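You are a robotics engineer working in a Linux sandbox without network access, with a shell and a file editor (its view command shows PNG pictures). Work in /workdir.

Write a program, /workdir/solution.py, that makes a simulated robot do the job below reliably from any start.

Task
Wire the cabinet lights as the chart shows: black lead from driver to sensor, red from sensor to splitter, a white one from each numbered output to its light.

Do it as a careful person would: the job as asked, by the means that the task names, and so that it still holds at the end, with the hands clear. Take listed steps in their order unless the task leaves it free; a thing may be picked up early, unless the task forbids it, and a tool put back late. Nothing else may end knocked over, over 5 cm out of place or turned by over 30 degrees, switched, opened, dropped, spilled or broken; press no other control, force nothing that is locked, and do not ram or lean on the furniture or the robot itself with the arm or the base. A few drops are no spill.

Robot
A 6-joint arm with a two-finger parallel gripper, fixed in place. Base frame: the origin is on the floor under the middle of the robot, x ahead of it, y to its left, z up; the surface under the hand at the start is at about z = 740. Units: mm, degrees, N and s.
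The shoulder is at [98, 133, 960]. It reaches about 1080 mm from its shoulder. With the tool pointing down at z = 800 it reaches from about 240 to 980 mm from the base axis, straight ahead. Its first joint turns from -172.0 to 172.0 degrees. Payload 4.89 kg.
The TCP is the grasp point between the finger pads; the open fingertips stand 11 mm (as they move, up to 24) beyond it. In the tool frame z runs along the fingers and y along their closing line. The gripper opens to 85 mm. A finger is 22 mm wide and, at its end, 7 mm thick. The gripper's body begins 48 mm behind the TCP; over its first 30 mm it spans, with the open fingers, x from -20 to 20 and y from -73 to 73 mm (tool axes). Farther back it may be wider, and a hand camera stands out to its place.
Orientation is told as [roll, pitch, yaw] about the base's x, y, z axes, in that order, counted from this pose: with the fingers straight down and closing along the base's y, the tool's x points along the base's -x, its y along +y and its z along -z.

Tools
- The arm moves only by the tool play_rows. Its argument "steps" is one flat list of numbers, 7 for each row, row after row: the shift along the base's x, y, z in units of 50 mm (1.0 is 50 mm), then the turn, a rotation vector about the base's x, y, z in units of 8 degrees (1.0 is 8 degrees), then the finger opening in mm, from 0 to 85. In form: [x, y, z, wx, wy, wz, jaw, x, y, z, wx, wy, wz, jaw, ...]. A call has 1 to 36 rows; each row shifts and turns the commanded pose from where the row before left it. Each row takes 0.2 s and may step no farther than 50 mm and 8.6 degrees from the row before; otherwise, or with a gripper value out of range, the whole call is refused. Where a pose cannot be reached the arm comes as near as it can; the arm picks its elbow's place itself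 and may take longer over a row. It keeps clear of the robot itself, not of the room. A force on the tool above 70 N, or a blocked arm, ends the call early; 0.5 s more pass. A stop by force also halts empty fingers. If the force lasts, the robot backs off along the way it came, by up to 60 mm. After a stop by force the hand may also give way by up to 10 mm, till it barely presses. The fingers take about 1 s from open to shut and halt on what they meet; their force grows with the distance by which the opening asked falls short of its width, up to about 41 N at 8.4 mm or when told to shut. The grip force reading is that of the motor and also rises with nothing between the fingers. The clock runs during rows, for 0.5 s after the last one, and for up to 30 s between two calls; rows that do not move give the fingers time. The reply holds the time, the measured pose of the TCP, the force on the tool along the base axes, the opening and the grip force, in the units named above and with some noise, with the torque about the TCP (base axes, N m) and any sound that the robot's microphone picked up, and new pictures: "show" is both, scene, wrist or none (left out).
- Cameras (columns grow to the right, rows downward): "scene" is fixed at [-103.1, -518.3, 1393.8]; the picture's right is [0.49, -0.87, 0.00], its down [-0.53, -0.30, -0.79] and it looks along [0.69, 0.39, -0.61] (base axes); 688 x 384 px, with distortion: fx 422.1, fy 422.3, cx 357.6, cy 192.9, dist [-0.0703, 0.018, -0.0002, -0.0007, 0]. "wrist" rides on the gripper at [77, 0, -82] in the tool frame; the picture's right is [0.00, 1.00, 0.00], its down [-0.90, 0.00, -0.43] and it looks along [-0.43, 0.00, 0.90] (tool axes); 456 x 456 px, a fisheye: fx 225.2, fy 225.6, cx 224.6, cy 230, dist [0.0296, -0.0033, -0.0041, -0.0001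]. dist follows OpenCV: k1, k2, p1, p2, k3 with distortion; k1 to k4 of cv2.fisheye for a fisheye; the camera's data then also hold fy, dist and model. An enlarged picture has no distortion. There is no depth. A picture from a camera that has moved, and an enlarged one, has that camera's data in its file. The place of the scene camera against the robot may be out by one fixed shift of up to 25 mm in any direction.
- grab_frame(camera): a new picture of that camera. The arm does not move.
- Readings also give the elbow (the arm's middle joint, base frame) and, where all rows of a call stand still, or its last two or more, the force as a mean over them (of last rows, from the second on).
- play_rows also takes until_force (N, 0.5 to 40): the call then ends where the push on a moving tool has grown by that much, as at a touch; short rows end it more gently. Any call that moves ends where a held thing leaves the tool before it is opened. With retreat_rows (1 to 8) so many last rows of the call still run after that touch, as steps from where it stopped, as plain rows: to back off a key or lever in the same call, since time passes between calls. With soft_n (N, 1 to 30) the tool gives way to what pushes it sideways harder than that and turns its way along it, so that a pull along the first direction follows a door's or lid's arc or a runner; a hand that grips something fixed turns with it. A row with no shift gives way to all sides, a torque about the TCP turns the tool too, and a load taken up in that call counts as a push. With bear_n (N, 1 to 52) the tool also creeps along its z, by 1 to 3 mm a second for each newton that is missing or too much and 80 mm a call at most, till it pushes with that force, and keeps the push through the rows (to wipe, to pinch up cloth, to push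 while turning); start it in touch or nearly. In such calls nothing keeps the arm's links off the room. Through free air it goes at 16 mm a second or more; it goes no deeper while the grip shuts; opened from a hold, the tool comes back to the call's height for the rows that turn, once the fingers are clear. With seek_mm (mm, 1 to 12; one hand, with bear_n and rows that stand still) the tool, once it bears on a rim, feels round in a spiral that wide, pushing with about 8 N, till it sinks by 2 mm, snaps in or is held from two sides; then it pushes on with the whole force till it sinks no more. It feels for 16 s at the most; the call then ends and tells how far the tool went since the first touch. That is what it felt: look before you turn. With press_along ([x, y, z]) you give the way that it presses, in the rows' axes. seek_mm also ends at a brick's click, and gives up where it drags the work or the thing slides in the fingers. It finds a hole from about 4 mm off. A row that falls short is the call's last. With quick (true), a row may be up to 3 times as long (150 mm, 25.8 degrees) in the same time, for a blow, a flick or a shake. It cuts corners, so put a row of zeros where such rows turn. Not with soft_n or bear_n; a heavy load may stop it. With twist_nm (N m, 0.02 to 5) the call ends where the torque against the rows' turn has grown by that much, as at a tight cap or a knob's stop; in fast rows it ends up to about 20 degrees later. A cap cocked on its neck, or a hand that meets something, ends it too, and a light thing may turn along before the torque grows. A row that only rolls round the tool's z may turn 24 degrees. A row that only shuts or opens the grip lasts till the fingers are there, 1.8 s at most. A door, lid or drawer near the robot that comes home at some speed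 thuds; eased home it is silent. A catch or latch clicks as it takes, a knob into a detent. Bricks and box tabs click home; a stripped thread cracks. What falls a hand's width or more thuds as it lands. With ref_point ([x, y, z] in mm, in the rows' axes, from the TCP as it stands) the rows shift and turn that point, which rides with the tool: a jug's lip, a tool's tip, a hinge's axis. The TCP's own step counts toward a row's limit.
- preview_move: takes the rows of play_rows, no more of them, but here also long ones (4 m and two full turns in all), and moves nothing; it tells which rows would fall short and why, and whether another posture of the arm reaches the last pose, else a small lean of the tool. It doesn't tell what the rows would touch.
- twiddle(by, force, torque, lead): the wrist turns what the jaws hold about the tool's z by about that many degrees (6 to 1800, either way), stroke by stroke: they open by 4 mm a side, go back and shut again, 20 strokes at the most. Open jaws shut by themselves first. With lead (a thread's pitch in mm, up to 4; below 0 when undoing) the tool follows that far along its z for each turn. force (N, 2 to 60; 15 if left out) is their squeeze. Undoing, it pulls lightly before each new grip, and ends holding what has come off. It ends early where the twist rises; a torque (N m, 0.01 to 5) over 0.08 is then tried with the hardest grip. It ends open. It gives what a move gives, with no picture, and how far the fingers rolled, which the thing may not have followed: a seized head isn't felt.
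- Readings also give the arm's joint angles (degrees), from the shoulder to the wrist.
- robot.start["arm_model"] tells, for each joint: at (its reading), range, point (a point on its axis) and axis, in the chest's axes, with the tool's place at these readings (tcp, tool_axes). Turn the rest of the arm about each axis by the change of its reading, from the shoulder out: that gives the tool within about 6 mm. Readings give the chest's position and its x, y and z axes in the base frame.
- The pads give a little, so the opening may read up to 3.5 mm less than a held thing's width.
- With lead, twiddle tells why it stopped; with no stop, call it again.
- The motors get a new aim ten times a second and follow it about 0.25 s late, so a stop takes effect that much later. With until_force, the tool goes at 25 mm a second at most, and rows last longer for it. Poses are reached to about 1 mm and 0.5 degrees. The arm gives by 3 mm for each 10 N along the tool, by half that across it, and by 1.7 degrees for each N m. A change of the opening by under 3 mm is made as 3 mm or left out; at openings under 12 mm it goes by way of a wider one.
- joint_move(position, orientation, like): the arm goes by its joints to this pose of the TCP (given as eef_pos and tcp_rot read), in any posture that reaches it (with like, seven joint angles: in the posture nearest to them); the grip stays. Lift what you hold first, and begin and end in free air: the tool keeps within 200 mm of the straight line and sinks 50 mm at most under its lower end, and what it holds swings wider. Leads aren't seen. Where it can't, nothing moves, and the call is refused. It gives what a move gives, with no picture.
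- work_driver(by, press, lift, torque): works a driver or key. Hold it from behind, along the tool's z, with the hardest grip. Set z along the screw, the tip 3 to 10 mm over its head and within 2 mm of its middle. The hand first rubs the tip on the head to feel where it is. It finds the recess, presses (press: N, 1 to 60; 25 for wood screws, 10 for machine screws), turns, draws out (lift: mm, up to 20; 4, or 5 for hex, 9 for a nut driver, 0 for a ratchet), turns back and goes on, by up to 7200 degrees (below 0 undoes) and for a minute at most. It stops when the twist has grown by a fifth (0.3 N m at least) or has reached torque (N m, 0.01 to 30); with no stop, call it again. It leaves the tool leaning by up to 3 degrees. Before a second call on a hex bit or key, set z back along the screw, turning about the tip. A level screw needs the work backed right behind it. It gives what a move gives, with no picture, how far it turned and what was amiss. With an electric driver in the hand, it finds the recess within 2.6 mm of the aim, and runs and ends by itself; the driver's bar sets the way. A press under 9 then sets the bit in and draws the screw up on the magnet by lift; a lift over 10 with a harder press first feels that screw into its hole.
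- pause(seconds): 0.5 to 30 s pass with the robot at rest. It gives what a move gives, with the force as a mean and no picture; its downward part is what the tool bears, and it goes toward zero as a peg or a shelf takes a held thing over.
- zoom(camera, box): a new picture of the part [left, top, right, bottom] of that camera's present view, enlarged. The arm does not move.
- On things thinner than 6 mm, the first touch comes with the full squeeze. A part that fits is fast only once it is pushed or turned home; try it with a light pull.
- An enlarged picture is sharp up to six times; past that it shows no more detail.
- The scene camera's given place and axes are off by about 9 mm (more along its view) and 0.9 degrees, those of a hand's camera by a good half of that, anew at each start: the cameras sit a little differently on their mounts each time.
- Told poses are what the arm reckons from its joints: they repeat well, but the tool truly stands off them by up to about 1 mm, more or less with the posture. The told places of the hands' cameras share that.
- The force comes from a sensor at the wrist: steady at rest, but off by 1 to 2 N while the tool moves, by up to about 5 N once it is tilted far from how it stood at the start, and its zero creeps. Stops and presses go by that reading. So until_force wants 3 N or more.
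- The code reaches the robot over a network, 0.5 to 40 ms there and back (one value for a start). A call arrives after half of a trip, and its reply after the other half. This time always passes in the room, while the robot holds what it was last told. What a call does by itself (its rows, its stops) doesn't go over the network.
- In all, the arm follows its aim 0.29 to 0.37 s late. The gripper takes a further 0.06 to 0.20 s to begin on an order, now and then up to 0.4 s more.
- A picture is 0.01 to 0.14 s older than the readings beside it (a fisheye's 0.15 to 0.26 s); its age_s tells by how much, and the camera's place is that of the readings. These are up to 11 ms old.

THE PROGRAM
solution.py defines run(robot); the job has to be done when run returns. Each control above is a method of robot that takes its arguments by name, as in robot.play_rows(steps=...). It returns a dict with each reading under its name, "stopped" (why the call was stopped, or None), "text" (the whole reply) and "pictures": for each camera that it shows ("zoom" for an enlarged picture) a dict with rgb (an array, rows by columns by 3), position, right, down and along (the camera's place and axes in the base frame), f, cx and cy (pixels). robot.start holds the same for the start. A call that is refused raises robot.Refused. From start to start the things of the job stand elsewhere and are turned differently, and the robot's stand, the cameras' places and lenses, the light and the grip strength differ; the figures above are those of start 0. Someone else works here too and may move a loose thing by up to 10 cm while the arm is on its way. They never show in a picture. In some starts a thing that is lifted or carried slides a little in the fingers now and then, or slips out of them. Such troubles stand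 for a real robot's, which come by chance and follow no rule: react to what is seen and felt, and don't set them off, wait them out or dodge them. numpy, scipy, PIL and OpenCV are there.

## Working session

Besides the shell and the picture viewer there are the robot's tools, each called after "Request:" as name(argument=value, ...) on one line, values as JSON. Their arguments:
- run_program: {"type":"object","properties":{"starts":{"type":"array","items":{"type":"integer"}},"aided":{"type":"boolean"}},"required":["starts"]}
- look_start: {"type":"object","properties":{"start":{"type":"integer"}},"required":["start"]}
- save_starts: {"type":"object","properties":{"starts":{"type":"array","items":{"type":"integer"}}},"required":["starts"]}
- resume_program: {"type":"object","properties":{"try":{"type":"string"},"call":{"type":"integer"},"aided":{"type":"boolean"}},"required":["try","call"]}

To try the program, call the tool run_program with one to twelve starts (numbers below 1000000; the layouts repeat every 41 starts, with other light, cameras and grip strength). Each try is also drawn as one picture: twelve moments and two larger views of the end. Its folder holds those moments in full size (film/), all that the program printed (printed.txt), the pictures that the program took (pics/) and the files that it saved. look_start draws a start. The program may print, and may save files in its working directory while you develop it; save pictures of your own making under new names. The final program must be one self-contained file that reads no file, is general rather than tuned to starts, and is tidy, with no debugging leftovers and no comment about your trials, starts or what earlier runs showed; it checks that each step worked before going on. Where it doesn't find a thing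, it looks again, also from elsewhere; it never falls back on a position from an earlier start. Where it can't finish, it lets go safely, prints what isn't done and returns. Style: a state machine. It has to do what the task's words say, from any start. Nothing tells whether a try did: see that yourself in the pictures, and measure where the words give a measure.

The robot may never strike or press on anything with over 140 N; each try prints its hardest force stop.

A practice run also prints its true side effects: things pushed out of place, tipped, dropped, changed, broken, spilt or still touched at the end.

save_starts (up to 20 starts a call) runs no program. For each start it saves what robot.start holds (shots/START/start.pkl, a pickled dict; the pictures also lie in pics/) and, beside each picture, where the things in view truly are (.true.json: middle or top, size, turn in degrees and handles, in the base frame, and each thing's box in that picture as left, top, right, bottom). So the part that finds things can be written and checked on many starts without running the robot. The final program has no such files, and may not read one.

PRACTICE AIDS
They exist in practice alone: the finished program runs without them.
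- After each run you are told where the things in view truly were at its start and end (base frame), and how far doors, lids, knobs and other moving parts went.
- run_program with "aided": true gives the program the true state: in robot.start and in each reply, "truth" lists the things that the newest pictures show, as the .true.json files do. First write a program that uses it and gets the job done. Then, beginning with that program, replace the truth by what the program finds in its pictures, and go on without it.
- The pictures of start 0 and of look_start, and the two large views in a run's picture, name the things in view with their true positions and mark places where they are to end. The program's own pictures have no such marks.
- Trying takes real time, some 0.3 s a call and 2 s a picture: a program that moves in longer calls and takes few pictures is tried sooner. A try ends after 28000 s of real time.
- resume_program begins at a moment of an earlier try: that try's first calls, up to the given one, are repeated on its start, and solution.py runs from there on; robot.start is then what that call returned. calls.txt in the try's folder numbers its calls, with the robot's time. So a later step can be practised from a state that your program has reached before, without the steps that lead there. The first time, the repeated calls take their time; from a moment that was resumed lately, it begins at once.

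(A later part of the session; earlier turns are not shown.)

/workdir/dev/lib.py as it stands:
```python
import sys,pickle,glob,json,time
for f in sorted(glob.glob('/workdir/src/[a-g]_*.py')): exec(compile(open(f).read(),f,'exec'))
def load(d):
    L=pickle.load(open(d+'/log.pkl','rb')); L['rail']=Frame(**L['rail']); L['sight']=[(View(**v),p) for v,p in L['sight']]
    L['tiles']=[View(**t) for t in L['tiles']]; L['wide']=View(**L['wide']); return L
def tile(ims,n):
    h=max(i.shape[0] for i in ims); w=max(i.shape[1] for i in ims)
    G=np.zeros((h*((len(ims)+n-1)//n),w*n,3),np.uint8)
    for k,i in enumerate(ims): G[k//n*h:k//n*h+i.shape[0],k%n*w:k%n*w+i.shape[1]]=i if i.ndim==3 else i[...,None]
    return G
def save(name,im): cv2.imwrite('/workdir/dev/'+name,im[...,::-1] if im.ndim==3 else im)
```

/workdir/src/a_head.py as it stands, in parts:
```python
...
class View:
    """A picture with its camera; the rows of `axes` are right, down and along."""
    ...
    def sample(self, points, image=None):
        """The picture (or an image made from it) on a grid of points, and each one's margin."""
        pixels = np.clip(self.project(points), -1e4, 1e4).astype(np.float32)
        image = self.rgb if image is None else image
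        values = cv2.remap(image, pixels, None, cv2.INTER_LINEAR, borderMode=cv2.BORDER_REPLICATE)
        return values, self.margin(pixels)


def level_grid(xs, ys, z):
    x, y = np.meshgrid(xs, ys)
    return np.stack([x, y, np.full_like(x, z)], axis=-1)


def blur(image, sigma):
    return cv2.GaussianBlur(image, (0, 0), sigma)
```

Request:
run_program(starts=[0,7,10,22,24,31,36,40])

```text
start 0: the program ran to its end; ended at 26 s after 31 calls; force stops 0; side effects: none; picture: runs/010_start0/film.png
truly, at the start (base frame, mm): black lead middle [792.0, -25.0, 743.0]; black plug middle [887.0, 59.0, 747.0], turned -124.0 degrees; black plug middle [697.0, -109.0, 747.0], turned -125.0 degrees; red lead middle [508.0, -304.0, 744.0]; red plug middle [623.0, -231.0, 747.0], turned -123.0 degrees; red plug middle [396.0, -382.0, 747.0], turned 122.0 degrees; white lead middle [622.0, -176.0, 742.0]; white plug middle [776.0, 41.0, 747.0], turned -107.0 degrees; white plug middle [467.0, -394.0, 747.0], turned -110.0 degrees; white lead middle [563.0, -87.0, 742.0]; white plug middle [762.0, 91.0, 747.0], turned -119.0 degrees; white plug middle [363.0, -264.0, 747.0], turned -126.0 degrees; white lead middle [570.0, -34.0, 743.0]; white plug middle [766.0, 142.0, 747.0], turned -137.0 degrees; white plug middle [358.0, -182.0, 747.0], turned -135.0 degrees; white lead middle [459.0, -128.0, 742.0]
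truly, at the end (base frame, mm): black lead middle [792.0, -25.0, 743.0]; black plug middle [887.0, 59.0, 747.0], turned -124.0 degrees; black plug middle [697.0, -109.0, 747.0], turned -125.0 degrees; red lead middle [508.0, -304.0, 744.0]; red plug middle [623.0, -231.0, 747.0], turned -123.0 degrees; red plug middle [396.0, -382.0, 747.0], turned 122.0 degrees; white lead middle [622.0, -176.0, 742.0]; white plug middle [776.0, 41.0, 747.0], turned -107.0 degrees; white plug middle [467.0, -394.0, 747.0], turned -110.0 degrees; white lead middle [563.0, -87.0, 742.0]; white plug middle [762.0, 91.0, 747.0], turned -119.0 degrees; white plug middle [363.0, -264.0, 747.0], turned -126.0 degrees; white lead middle [570.0, -34.0, 743.0]; white plug middle [766.0, 142.0, 747.0], turned -137.0 degrees; white plug middle [358.0, -182.0, 747.0], turned -135.0 degrees; white lead middle [459.0, -128.0, 742.0]
1.7273377180099487
[1.67, 1.14, 1.08]
5 3 2 4 2 2 5 1 4 [-9.37 -2.86 -0.32 -0.13 -0.33 -0.47] 0.55 0.13
40.636319160461426

start 7: the program ran to its end; ended at 29 s after 31 calls; force stops 0; side effects: none; picture: runs/010_start7/film.png
truly, at the start (base frame, mm): black lead middle [576.0, -541.0, 744.0]; black plug middle [703.0, -540.0, 747.0], turned 162.0 degrees; black plug middle [449.0, -543.0, 747.0], turned 178.0 degrees; red lead middle [236.0, -504.0, 743.0]; red plug middle [372.0, -501.0, 747.0], turned -165.0 degrees; red plug middle [99.0, -508.0, 747.0], turned -157.0 degrees; white lead middle [488.0, -458.0, 742.0]; white plug middle [753.0, -433.0, 747.0], turned -156.0 degrees; white plug middle [222.0, -483.0, 747.0], turned -162.0 degrees; white lead middle [342.0, -492.0, 742.0]; white plug middle [598.0, -563.0,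 747.0], turned -170.0 degrees; white plug middle [83.0, -432.0, 747.0], turned -180.0 degrees; white lead middle [431.0, -360.0, 743.0]; white plug middle [694.0, -333.0, 747.0], turned -167.0 degrees; white plug middle [171.0, -388.0, 747.0], turned -146.0 degrees; white lead middle [262.0, -386.0, 743.0]
truly, at the end (base frame, mm): black lead middle [576.0, -541.0, 744.0]; black plug middle [703.0, -540.0, 747.0], turned 162.0 degrees; black plug middle [449.0, -543.0, 747.0], turned 178.0 degrees; red lead middle [236.0, -504.0, 743.0]; red plug middle [372.0, -501.0, 747.0], turned -165.0 degrees; red plug middle [99.0, -508.0, 747.0], turned -157.0 degrees; white lead middle [488.0, -458.0, 742.0]; white plug middle [753.0, -433.0, 747.0], turned -156.0 degrees; white plug middle [222.0, -483.0, 747.0], turned -162.0 degrees; white lead middle [342.0, -492.0, 742.0]; white plug middle [598.0, -563.0, 747.0], turned -170.0 degrees; white plug middle [83.0, -432.0, 747.0], turned -180.0 degrees; white lead middle [431.0, -360.0, 743.0]; white plug middle [694.0, -333.0, 747.0], turned -167.0 degrees; white plug middle [171.0, -388.0, 747.0], turned -146.0 degrees; white lead middle [262.0, -386.0, 743.0]
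1.7226974964141846
[1.67, 1.13, 1.11]
5 3 2 4 2 2 5 1 4 [-3.51 -3.61 -8.23 -0.62 -0.32  0.22] 0.74 0.13
38.47605562210083

start 10: the program ran to its end; ended at 28 s after 31 calls; force stops 0; side effects: none; picture: runs/010_start10/film.png
truly, at the start (base frame, mm): black lead middle [689.0, -528.0, 743.0]; black plug middle [816.0, -536.0, 747.0], turned -168.0 degrees; black plug middle [563.0, -520.0, 747.0], turned -170.0 degrees; red lead middle [235.0, -543.0, 747.0]; red plug middle [371.0, -526.0, 747.0], turned -174.0 degrees; red plug middle [100.0, -560.0, 749.0], turned -104.0 degrees; white lead middle [480.0, -475.0, 742.0]; white plug middle [747.0, -476.0, 747.0], turned -85.0 degrees; white plug middle [213.0, -475.0, 747.0], turned -34.0 degrees; white lead middle [227.0, -550.0, 742.0]; white plug middle [494.0, -548.0, 747.0], turned -162.0 degrees; white plug middle [-39.0, -551.0, 747.0], turned -167.0 degrees; white lead middle [377.0, -512.0, 742.0]; white plug middle [643.0, -536.0, 747.0], turned -165.0 degrees; white plug middle [111.0, -489.0, 747.0], turned -172.0 degrees; white lead middle [412.0, -382.0, 742.0]
truly, at the end (base frame, mm): black lead middle [689.0, -528.0, 743.0]; black plug middle [816.0, -536.0, 747.0], turned -168.0 degrees; black plug middle [563.0, -520.0, 747.0], turned -170.0 degrees; red lead middle [235.0, -543.0, 747.0]; red plug middle [371.0, -526.0, 747.0], turned -174.0 degrees; red plug middle [100.0, -560.0, 749.0], turned -104.0 degrees; white lead middle [480.0, -475.0, 742.0]; white plug middle [747.0, -476.0, 747.0], turned -85.0 degrees; white plug middle [213.0, -475.0, 747.0], turned -34.0 degrees; white lead middle [227.0, -550.0, 742.0]; white plug middle [494.0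, -548.0, 747.0], turned -162.0 degrees; white plug middle [-39.0, -551.0, 747.0], turned -167.0 degrees; white lead middle [377.0, -512.0, 742.0]; white plug middle [643.0, -536.0, 747.0], turned -165.0 degrees; white plug middle [111.0, -489.0, 747.0], turned -172.0 degrees; white lead middle [412.0, -382.0, 742.0]
1.7181005477905273
[1.68, 1.15, 1.13]
4 3 2 5 2 2 5 1 4 [-1.89 -2.31  4.78 -0.07 -0.67 -0.05] 0.3 0.12
40.29737067222595

start 22: the program ran to its end; ended at 28 s after 31 calls; force stops 0; side effects: none; picture: runs/010_start22/film.png
truly, at the start (base frame, mm): black lead middle [547.0, -620.0, 743.0]; black plug middle [673.0, -607.0, 747.0], turned -159.0 degrees; black plug middle [421.0, -632.0, 747.0], turned -161.0 degrees; red lead middle [176.0, -599.0, 743.0]; red plug middle [312.0, -587.0, 747.0], turned -161.0 degrees; red plug middle [40.0, -612.0, 747.0], turned -153.0 degrees; white lead middle [497.0, -548.0, 742.0]; white plug middle [763.0, -533.0, 747.0], turned -160.0 degrees; white plug middle [232.0, -563.0, 747.0], turned -170.0 degrees; white lead middle [367.0, -534.0, 743.0]; white plug middle [631.0, -569.0, 747.0], turned 96.0 degrees; white plug middle [102.0, -510.0, 747.0], turned -139.0 degrees; white lead middle [427.0, -527.0, 743.0]; white plug middle [691.0, -508.0, 747.0], turned -158.0 degrees; white plug middle [163.0, -545.0, 747.0], turned 175.0 degrees; white lead middle [320.0, -460.0, 742.0]
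truly, at the end (base frame, mm): black lead middle [547.0, -620.0, 743.0]; black plug middle [673.0, -607.0, 747.0], turned -159.0 degrees; black plug middle [421.0, -632.0, 747.0], turned -161.0 degrees; red lead middle [176.0, -599.0, 743.0]; red plug middle [312.0, -587.0, 747.0], turned -161.0 degrees; red plug middle [40.0, -612.0, 747.0], turned -153.0 degrees; white lead middle [497.0, -548.0, 742.0]; white plug middle [763.0, -533.0, 747.0], turned -160.0 degrees; white plug middle [232.0, -563.0, 747.0], turned -170.0 degrees; white lead middle [367.0, -534.0, 743.0]; white plug middle [631.0, -569.0, 747.0], turned 96.0 degrees; white plug middle [102.0, -510.0, 747.0], turned -139.0 degrees; white lead middle [427.0, -527.0, 743.0]; white plug middle [691.0, -508.0, 747.0], turned -158.0 degrees; white plug middle [163.0, -545.0, 747.0], turned 175.0 degrees; white lead middle [320.0, -460.0, 742.0]
2.0217654705047607
[1.87, 1.1, 1.05]
4 3 2 4 2 2 5 1 4 [ 7.12  0.35 10.29  0.23 -0.21 -0.24] 0.21 0.11
37.468196392059326

start 24: the program ran to its end; ended at 28 s after 31 calls; force stops 0; side effects: none; picture: runs/010_start24/film.png
truly, at the start (base frame, mm): black lead middle [609.0, -641.0, 743.0]; black plug middle [735.0, -628.0, 747.0], turned -143.0 degrees; black plug middle [482.0, -650.0, 747.0], turned -167.0 degrees; red lead middle [195.0, -596.0, 743.0]; red plug middle [332.0, -591.0, 747.0], turned -164.0 degrees; red plug middle [59.0, -602.0, 747.0], turned -156.0 degrees; white lead middle [502.0, -658.0, 742.0]; white plug middle [770.0, -662.0, 747.0], turned 38.0 degrees; white plug middle [235.0, -648.0, 749.0], turned -79.0 degrees; white lead middle [306.0, -633.0, 742.0]; white plug middle [573.0, -631.0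, 747.0], turned -157.0 degrees; white plug middle [39.0, -635.0, 747.0], turned -163.0 degrees; white lead middle [423.0, -547.0, 742.0]; white plug middle [690.0, -541.0, 747.0], turned -160.0 degrees; white plug middle [156.0, -554.0, 747.0], turned -166.0 degrees; white lead middle [280.0, -471.0, 742.0]
truly, at the end (base frame, mm): black lead middle [609.0, -641.0, 743.0]; black plug middle [735.0, -628.0, 747.0], turned -143.0 degrees; black plug middle [482.0, -650.0, 747.0], turned -167.0 degrees; red lead middle [195.0, -596.0, 743.0]; red plug middle [332.0, -591.0, 747.0], turned -164.0 degrees; red plug middle [59.0, -602.0, 747.0], turned -156.0 degrees; white lead middle [502.0, -658.0, 742.0]; white plug middle [770.0, -662.0, 747.0], turned 38.0 degrees; white plug middle [235.0, -648.0, 749.0], turned -79.0 degrees; white lead middle [306.0, -633.0, 742.0]; white plug middle [573.0, -631.0, 747.0], turned -157.0 degrees; white plug middle [39.0, -635.0, 747.0], turned -163.0 degrees; white lead middle [423.0, -547.0, 742.0]; white plug middle [690.0, -541.0, 747.0], turned -160.0 degrees; white plug middle [156.0, -554.0, 747.0], turned -166.0 degrees; white lead middle [280.0, -471.0, 742.0]
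1.9018127918243408
[1.82, 1.21, 0.96]
5 3 2 4 2 2 5 1 4 [ 7.65  2.93  5.58 -0.26 -0.35  0.34] 0.44 0.14
39.11761426925659

start 31: the program ran to its end; ended at 27 s after 31 calls; force stops 0; side effects: none; picture: runs/010_start31/film.png
truly, at the start (base frame, mm): black lead middle [720.0, -589.0, 745.0]; black plug middle [846.0, -605.0, 747.0], turned 116.0 degrees; black plug middle [595.0, -571.0, 747.0], turned -175.0 degrees; red lead middle [360.0, -634.0, 743.0]; red plug middle [497.0, -625.0, 747.0], turned -166.0 degrees; red plug middle [224.0, -645.0, 747.0], turned -155.0 degrees; white lead middle [552.0, -616.0, 742.0]; white plug middle [811.0, -572.0, 747.0], turned -162.0 degrees; white plug middle [294.0, -665.0, 747.0], turned -166.0 degrees; white lead middle [377.0, -543.0, 742.0]; white plug middle [643.0, -530.0, 747.0], turned -158.0 degrees; white plug middle [111.0, -561.0, 747.0], turned -178.0 degrees; white lead middle [454.0, -600.0, 743.0]; white plug middle [716.0, -639.0, 747.0], turned 134.0 degrees; white plug middle [190.0, -602.0, 747.0], turned -176.0 degrees; white lead middle [424.0, -464.0, 742.0]
truly, at the end (base frame, mm): black lead middle [720.0, -589.0, 745.0]; black plug middle [846.0, -605.0, 747.0], turned 116.0 degrees; black plug middle [595.0, -571.0, 747.0], turned -175.0 degrees; red lead middle [360.0, -634.0, 743.0]; red plug middle [497.0, -625.0, 747.0], turned -166.0 degrees; red plug middle [224.0, -645.0, 747.0], turned -155.0 degrees; white lead middle [552.0, -616.0, 742.0]; white plug middle [811.0, -572.0, 747.0], turned -162.0 degrees; white plug middle [294.0, -665.0, 747.0], turned -166.0 degrees; white lead middle [377.0, -543.0, 742.0]; white plug middle [643.0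, -530.0, 747.0], turned -158.0 degrees; white plug middle [111.0, -561.0, 747.0], turned -178.0 degrees; white lead middle [454.0, -600.0, 743.0]; white plug middle [716.0, -639.0, 747.0], turned 134.0 degrees; white plug middle [190.0, -602.0, 747.0], turned -176.0 degrees; white lead middle [424.0, -464.0, 742.0]
1.5908349752426147
[1.68, 1.12, 1.02]
5 3 2 5 2 2 5 1 4 [ 0.   -0.76 -2.55  0.5   0.55  0.28] 0.71 0.13
37.10747957229614

start 36: the program ran to its end; ended at 28 s after 31 calls; force stops 0; side effects: none; picture: runs/010_start36/film.png
truly, at the start (base frame, mm): black lead middle [550.0, -534.0, 743.0]; black plug middle [676.0, -551.0, 747.0], turned -100.0 degrees; black plug middle [424.0, -527.0, 749.0], turned 84.0 degrees; red lead middle [256.0, -471.0, 745.0]; red plug middle [374.0, -408.0, 747.0], turned -143.0 degrees; red plug middle [125.0, -508.0, 747.0], turned -174.0 degrees; white lead middle [481.0, -501.0, 742.0]; white plug middle [745.0, -532.0, 747.0], turned -159.0 degrees; white plug middle [216.0, -471.0, 747.0], turned 19.0 degrees; white lead middle [282.0, -511.0, 742.0]; white plug middle [545.0, -553.0, 747.0], turned -171.0 degrees; white plug middle [19.0, -469.0, 747.0], turned -174.0 degrees; white lead middle [391.0, -366.0, 742.0]; white plug middle [656.0, -338.0, 747.0], turned -155.0 degrees; white plug middle [126.0, -393.0, 747.0], turned -161.0 degrees; white lead middle [393.0, -456.0, 742.0]
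truly, at the end (base frame, mm): black lead middle [550.0, -534.0, 743.0]; black plug middle [676.0, -551.0, 747.0], turned -100.0 degrees; black plug middle [424.0, -527.0, 749.0], turned 84.0 degrees; red lead middle [256.0, -471.0, 745.0]; red plug middle [374.0, -408.0, 747.0], turned -143.0 degrees; red plug middle [125.0, -508.0, 747.0], turned -174.0 degrees; white lead middle [481.0, -501.0, 742.0]; white plug middle [745.0, -532.0, 747.0], turned -159.0 degrees; white plug middle [216.0, -471.0, 747.0], turned 19.0 degrees; white lead middle [282.0, -511.0, 742.0]; white plug middle [545.0, -553.0, 747.0], turned -171.0 degrees; white plug middle [19.0, -469.0, 747.0], turned -174.0 degrees; white lead middle [391.0, -366.0, 742.0]; white plug middle [656.0, -338.0, 747.0], turned -155.0 degrees; white plug middle [126.0, -393.0, 747.0], turned -161.0 degrees; white lead middle [393.0, -456.0, 742.0]
1.6373242139816284
[1.82, 1.28, 1.19]
5 3 2 5 2 2 5 1 4 [ 0.97 -3.63  6.53  0.1  -0.32 -0.7 ] 0.59 0.2
38.12904119491577

start 40: the program ran to its end; ended at 28 s after 31 calls; force stops 0; side effects: none; picture: runs/010_start40/film.png
truly, at the start (base frame, mm): black lead middle [590.0, -489.0, 743.0]; black plug middle [715.0, -469.0, 747.0], turned -156.0 degrees; black plug middle [466.0, -515.0, 747.0], turned 3.0 degrees; red lead middle [222.0, -506.0, 743.0]; red plug middle [357.0, -505.0, 747.0], turned -160.0 degrees; red plug middle [87.0, -491.0, 747.0], turned -172.0 degrees; white lead middle [485.0, -424.0, 742.0]; white plug middle [752.0, -434.0, 747.0], turned -163.0 degrees; white plug middle [219.0, -414.0, 747.0], turned -169.0 degrees; white lead middle [301.0, -480.0, 742.0]; white plug middle [565.0, -506.0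, 747.0], turned 169.0 degrees; white plug middle [38.0, -464.0, 747.0], turned -174.0 degrees; white lead middle [513.0, -332.0, 743.0]; white plug middle [772.0, -391.0, 747.0], turned -171.0 degrees; white plug middle [257.0, -277.0, 747.0], turned 104.0 degrees; white lead middle [312.0, -321.0, 742.0]
truly, at the end (base frame, mm): black lead middle [590.0, -489.0, 743.0]; black plug middle [715.0, -469.0, 747.0], turned -156.0 degrees; black plug middle [466.0, -515.0, 747.0], turned 3.0 degrees; red lead middle [222.0, -506.0, 743.0]; red plug middle [357.0, -505.0, 747.0], turned -160.0 degrees; red plug middle [87.0, -491.0, 747.0], turned -172.0 degrees; white lead middle [485.0, -424.0, 742.0]; white plug middle [752.0, -434.0, 747.0], turned -163.0 degrees; white plug middle [219.0, -414.0, 747.0], turned -169.0 degrees; white lead middle [301.0, -480.0, 742.0]; white plug middle [565.0, -506.0, 747.0], turned 169.0 degrees; white plug middle [38.0, -464.0, 747.0], turned -174.0 degrees; white lead middle [513.0, -332.0, 743.0]; white plug middle [772.0, -391.0, 747.0], turned -171.0 degrees; white plug middle [257.0, -277.0, 747.0], turned 104.0 degrees; white lead middle [312.0, -321.0, 742.0]
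1.240135908126831
[1.76, 1.17, 1.11]
5 3 2 4 2 2 5 1 4 [-5.18 -2.22 11.1   0.44  0.37  0.34] 0.56 0.17
41.88788676261902
```

```bash
cd /workdir; tail -n 5 runs/010*/printed.txt
```

```text
==> runs/010_start0/printed.txt <==
1.7273377180099487
[1.67, 1.14, 1.08]
5 3 2 4 2 2 5 1 4 [-9.37 -2.86 -0.32 -0.13 -0.33 -0.47] 0.55 0.13
40.636319160461426

==> runs/010_start10/printed.txt <==
1.7181005477905273
[1.68, 1.15, 1.13]
4 3 2 5 2 2 5 1 4 [-1.89 -2.31  4.78 -0.07 -0.67 -0.05] 0.3 0.12
40.29737067222595

==> runs/010_start22/printed.txt <==
2.0217654705047607
[1.87, 1.1, 1.05]
4 3 2 4 2 2 5 1 4 [ 7.12  0.35 10.29  0.23 -0.21 -0.24] 0.21 0.11
37.468196392059326

==> runs/010_start24/printed.txt <==
1.9018127918243408
[1.82, 1.21, 0.96]
5 3 2 4 2 2 5 1 4 [ 7.65  2.93  5.58 -0.26 -0.35  0.34] 0.44 0.14
39.11761426925659

==> runs/010_start31/printed.txt <==
1.5908349752426147
[1.68, 1.12, 1.02]
5 3 2 5 2 2 5 1 4 [ 0.   -0.76 -2.55  0.5   0.55  0.28] 0.71 0.13
37.10747957229614

==> runs/010_start36/printed.txt <==
1.6373242139816284
[1.82, 1.28, 1.19]
5 3 2 5 2 2 5 1 4 [ 0.97 -3.63  6.53  0.1  -0.32 -0.7 ] 0.59 0.2
38.12904119491577

==> runs/010_start40/printed.txt <==
1.240135908126831
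[1.76, 1.17, 1.11]
5 3 2 4 2 2 5 1 4 [-5.18 -2.22 11.1   0.44  0.37  0.34] 0.56 0.17
41.88788676261902

==> runs/010_start7/printed.txt <==
1.7226974964141846
[1.67, 1.13, 1.11]
5 3 2 4 2 2 5 1 4 [-3.51 -3.61 -8.23 -0.62 -0.32  0.22] 0.74 0.13
38.47605562210083
```

```bash
cd /workdir/dev; python3 -c "
exec(open('lib.py').read())
P=[];F=[]
for d in sorted(glob.glob('../runs/010*')):
    L=load(d)
    g=level_grid(np.arange(-200,894,0.8),np.arange(20,-340,-0.8),4); best=np.zeros(g.shape[:2]); out=np.zeros(g.shape,np.uint8)
    for t in L['tiles']:
        im,m=t.sample(g); k=m>best; out[k]=im[k]; best[k]=m[k]
    P.append(out)
    v=View(**L['fing']); p,A,w=L['fp']
    y,z=np.meshgrid(np.arange(-17,17,0.1),np.arange(28,4,-0.1))
    im,_=v.sample(p+np.stack([y*0+11,y,z],-1)@A.T); im=np.clip(im*2.,0,255).astype(np.uint8)
    for yy in (-w/2,w/2): cv2.line(im,(int((yy+17)*10),0),(int((yy+17)*10),240),(0,255,0))
    cv2.line(im,(0,35),(340,35),(0,255,0)); F.append(im)
    print(d,[int(t.focal[0]) for t in L['tiles']],w)
save('t.png',np.vstack([tile(F,4),tile([P[2],P[3]],1)[:,:1360]]))
save('t2.png',tile([P[4],P[5],P[6]],1))
"
```

```text
../runs/010_start0 [559, 654, 649, 737, 695, 780, 657, 746, 566, 664] 14.5
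../runs/010_start10 [550, 646, 649, 738, 699, 783, 660, 750, 579, 676] 13.9
../runs/010_start22 [565, 659, 656, 743, 700, 783, 659, 746, 572, 666] 13.9
../runs/010_start24 [572, 667, 662, 751, 699, 785, 649, 737, 561, 658] 13.5
../runs/010_start31 [599, 690, 679, 763, 705, 786, 649, 733, 556, 666] 13.6
../runs/010_start36 [552, 645, 645, 731, 699, 783, 666, 755, 580, 677] 14.0
../runs/010_start40 [594, 687, 675, 760, 700, 782, 640, 726, 558, 667] 14.5
../runs/010_start7 [561, 661, 655, 747, 695, 782, 644, 737, 555, 655] 13.5
```

View /workdir/dev/t.png

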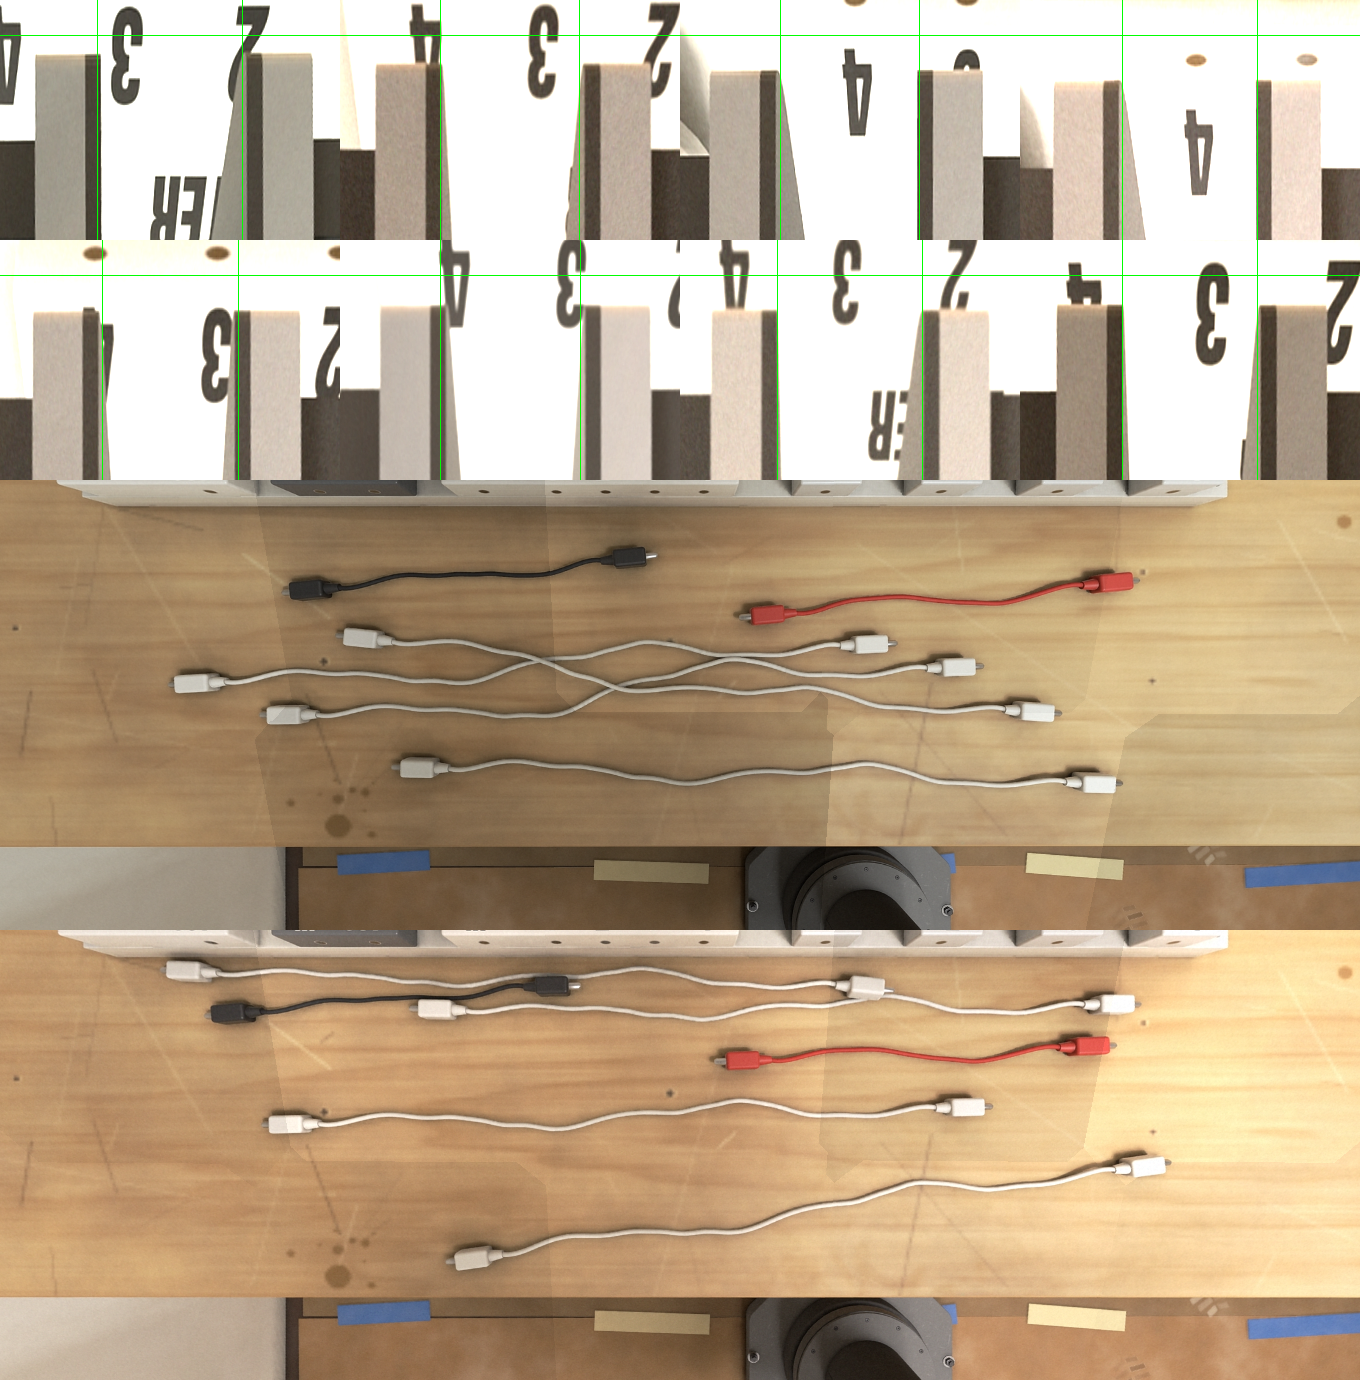

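View /workdir/dev/t2.png

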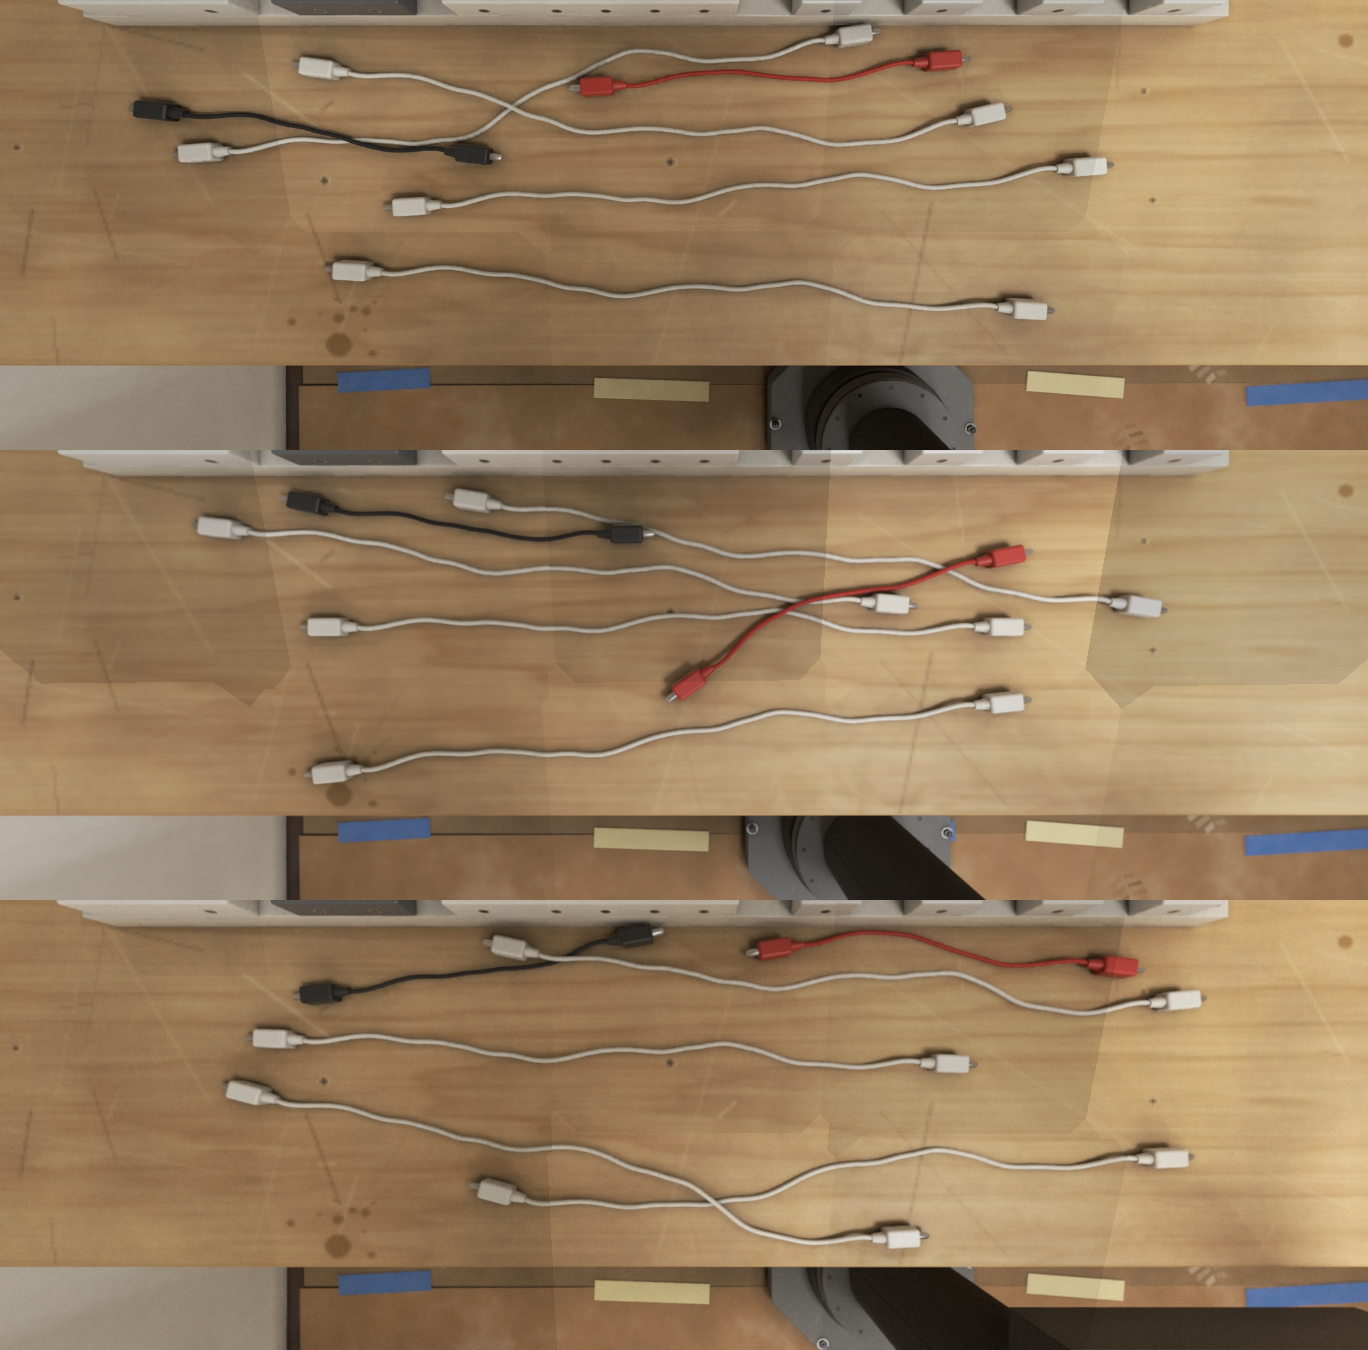

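```bash
cd /workdir/dev; cat > col.py <<'EOF'
exec(open('lib.py').read())
H=[]
for d in sorted(glob.glob('../runs/010*')):
    L=load(d); F=[]
    g=level_grid(np.arange(-200,900,0.5),np.arange(-8,-266,-0.5),4)
    refs=[]
    for t in L['tiles']:
        im,m=t.sample(g); T=m>2
        lg=np.log(blur(im.astype(np.float32),0.7)+8); warm=lg[...,0]-lg[...,2]
        r=np.median(warm[T]); w=(T&(abs(warm-r)<0.18)).astype(np.float32)
        sm=lambda a: cv2.resize(blur(cv2.resize(a,None,fx=.125,fy=.125,interpolation=cv2.INTER_AREA),4),a.shape[1::-1])
        ref=sm(lg*w[...,None])/(sm(w)[...,None]+1e-6); f=(lg-ref)[T]; F.append(f); refs.append(r)
    F=np.concatenate(F); dw=F[:,0]-F[:,2]; dl=F[:,1]; dr=F[:,0]-F[:,1]
    print(d,np.round(refs,2),np.percentile(dw,[0.5,1,2,3,5,10,50,90]).round(2))
    h1=np.histogram2d(-dl,dw,bins=170,range=[[-1,2],[-1,1]])[0]; h2=np.histogram2d(-dr,dw,bins=170,range=[[-1.5,.5],[-1,1]])[0]
    H+=[(np.clip(np.log1p(h)*30,0,255)).astype(np.uint8) for h in (h1,h2)]
for h in H: h[:,0]=255; h[0]=255; h[::4,42]=255
save('t.png',cv2.resize(tile(H,8),None,fx=1,fy=1))
EOF
python3 col.py
```

```text
../runs/010_start0 [0.51 0.5  0.51 0.5  0.46 0.49 0.41 0.45 0.41 0.43] [-0.41 -0.4  -0.37 -0.34 -0.21 -0.03 -0.    0.03]
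../runs/010_start10 [0.58 0.57 0.59 0.58 0.53 0.57 0.49 0.53 0.47 0.49] [-0.42 -0.4  -0.37 -0.31 -0.09 -0.03 -0.    0.03]
../runs/010_start22 [0.51 0.5  0.52 0.5  0.48 0.5  0.42 0.45 0.4  0.42] [-0.43 -0.41 -0.39 -0.35 -0.19 -0.03 -0.    0.03]
../runs/010_start24 [0.55 0.54 0.57 0.55 0.52 0.54 0.44 0.48 0.4  0.38] [-0.43 -0.41 -0.38 -0.33 -0.12 -0.04 -0.    0.03]
../runs/010_start31 [0.54 0.53 0.55 0.53 0.52 0.54 0.46 0.49 0.45 0.46] [-0.43 -0.41 -0.38 -0.31 -0.07 -0.03 -0.    0.03]
../runs/010_start36 [0.52 0.51 0.53 0.52 0.47 0.51 0.41 0.46 0.38 0.41] [-0.41 -0.39 -0.36 -0.3  -0.09 -0.03 -0.    0.03]
../runs/010_start40 [0.56 0.55 0.58 0.57 0.52 0.56 0.45 0.51 0.48 0.49] [-0.42 -0.41 -0.37 -0.34 -0.18 -0.03 -0.    0.03]
../runs/010_start7 [0.59 0.58 0.6  0.59 0.53 0.58 0.49 0.53 0.46 0.48] [-0.41 -0.4  -0.37 -0.34 -0.15 -0.03 -0.    0.03]
```

View /workdir/dev/t.png

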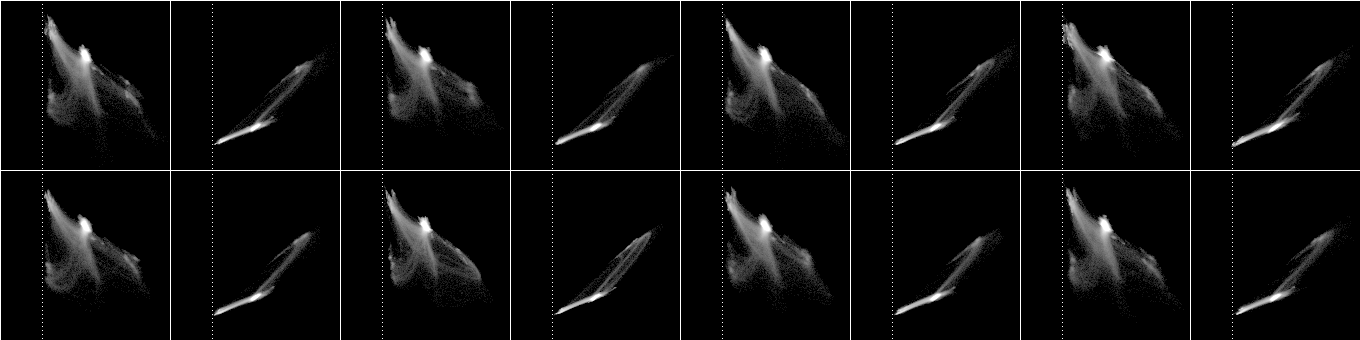

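```bash
cd /workdir; ls; ls src dev runs; cat src/a_head.py
```

```text
dev
pics
runs
shots
solution.py
src
start0
dev:
ba0.py
ba1.py
cal0.pkl
col.py
geo.py
lib.py
m1.py
mot.py
obs.pkl
or0.png
or16.png
or24.png
or32.png
or40.png
or8.png
rail0.py
rails.pkl
sc0.png
sc12.png
sc18.png
sc6.png
t.png
t2.png
tile.py
wr0.png
wr12.png
wr18.png
wr6.png

runs:
004_start14
005_start0
006_start0
007_start0
008_start0
009_start0
009_start14
010_start0
010_start10
010_start22
010_start24
010_start31
010_start36
010_start40
010_start7

src:
a_head.py
b_rail.py
e_hand.py
z_collect.py
"""Wire the cabinet lights: twelve barrel plugs go into the sockets of a rail.

Positions are kept in the rail frame: the origin is on the table under the driver's socket,
x runs along the rail towards the lights, y points into the sockets and z is up (mm, degrees).
"""
import itertools
from dataclasses import dataclass, field, replace

import cv2
import numpy as np
from scipy.optimize import least_squares, linear_sum_assignment
from scipy.spatial import cKDTree
from scipy.spatial.transform import Rotation

# The rail and its sockets.
TABLE_Z = 740.0
SOCKET_Z = 37.5
SOCKET_X = {
    "driver out": 0.0, "sensor in": 80.0, "sensor out": 120.0, "splitter in": 200.0,
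    "output 1": 253.0, "output 2": 289.0, "output 3": 325.0, "output 4": 361.0,
    "light 1": 450.0, "light 2": 535.0, "light 3": 620.0, "light 4": 705.0,
}
RAIL_ENDS = (-110.0, 745.0)
RAIL_HEIGHT = 60.0
FACING = 90.0

UP = np.array([0.0, 0.0, 1.0])
TOOL_DOWN = np.diag([-1.0, 1.0, -1.0])


# ---------------------------------------------------------------- geometry

def unit(degrees):
    """Level unit vector with this heading."""
    return np.array([np.cos(np.radians(degrees)), np.sin(np.radians(degrees)), 0.0])


def wrap(degrees):
    return (degrees + 180.0) % 360.0 - 180.0


def attitude(angles):
    """Rotation by heading, then roll about that heading, then pitch (nose down is positive)."""
    return Rotation.from_euler("ZXY", angles, degrees=True).as_matrix()


def tool_axes(angles):
    return attitude(angles) @ TOOL_DOWN


@dataclass
class Frame:
    """A level frame on the table, given by its origin and heading in the base frame."""
    x: float = 0.0
    y: float = 0.0
    heading: float = 0.0
    z: float = TABLE_Z

    @property
    def axes(self):
        return attitude([self.heading, 0.0, 0.0])

    def to_base(self, points):
        return np.asarray(points, float) @ self.axes.T + [self.x, self.y, self.z]

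    def from_base(self, points):
        return (np.asarray(points, float) - [self.x, self.y, self.z]) @ self.axes


@dataclass
class View:
    """A picture with its camera; the rows of `axes` are right, down and along."""
    rgb: np.ndarray
    position: np.ndarray
    axes: np.ndarray
    focal: np.ndarray
    centre: np.ndarray
    model: str
    dist: np.ndarray

    @classmethod
    def of(cls, picture):
        u, _, vt = np.linalg.svd(np.array([picture[k] for k in ("right", "down", "along")], float))
        return cls(np.asarray(picture["rgb"]), np.array(picture["position"], float), u @ vt,
                   np.array([picture["f"], picture.get("fy", picture["f"])], float),
                   np.array([picture["cx"], picture["cy"]], float) - 0.5,
                   picture.get("model", "pinhole"), np.array(picture.get("dist", []), float))

    def seated(self, mount):
        """The view with its mounting error (shift and turn in camera axes) taken out."""
        turn = Rotation.from_rotvec(mount[3:], degrees=True).as_matrix()
        return replace(self, position=self.position + mount[:3] @ self.axes, axes=turn.T @ self.axes)

    def within(self, frame):
        return replace(self, position=frame.from_base(self.position), axes=self.axes @ frame.axes)

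    def project(self, points):
        q = (np.asarray(points, float) - self.position) @ self.axes.T
        k = self.dist
        if self.model == "fisheye":
            r = np.maximum(np.hypot(q[..., 0], q[..., 1]), 1e-9)
            t = np.arctan2(r, q[..., 2])
            scale = t * np.polyval([k[3], k[2], k[1], k[0], 1.0], t * t) / r
        else:
            scale = 1.0 / np.maximum(q[..., 2], 1e-3)
            if len(k):
                r2 = np.minimum((q[..., 0] ** 2 + q[..., 1] ** 2) * scale ** 2, 2.0)
                scale = scale * np.polyval([k[4], k[1], k[0], 1.0], r2)
        return q[..., :2] * scale[..., None] * self.focal + self.centre

    def margin(self, pixels):
        """How far these pixels lie inside the picture."""
        height, width = self.rgb.shape[:2]
        x, y = pixels[..., 0], pixels[..., 1]
        inside = np.minimum(np.minimum(x, width - 1 - x), np.minimum(y, height - 1 - y))
        if self.model == "fisheye":
            inside = np.minimum(inside, 0.53 * width - np.hypot(x - self.centre[0], y - self.centre[1]))
        return inside

    def sample(self, points, image=None):
        """The picture (or an image made from it) on a grid of points, and each one's margin."""
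        pixels = np.clip(self.project(points), -1e4, 1e4).astype(np.float32)
        image = self.rgb if image is None else image
        values = cv2.remap(image, pixels, None, cv2.INTER_LINEAR, borderMode=cv2.BORDER_REPLICATE)
        return values, self.margin(pixels)


def level_grid(xs, ys, z):
    x, y = np.meshgrid(xs, ys)
    return np.stack([x, y, np.full_like(x, z)], axis=-1)


def blur(image, sigma):
    return cv2.GaussianBlur(image, (0, 0), sigma)
```

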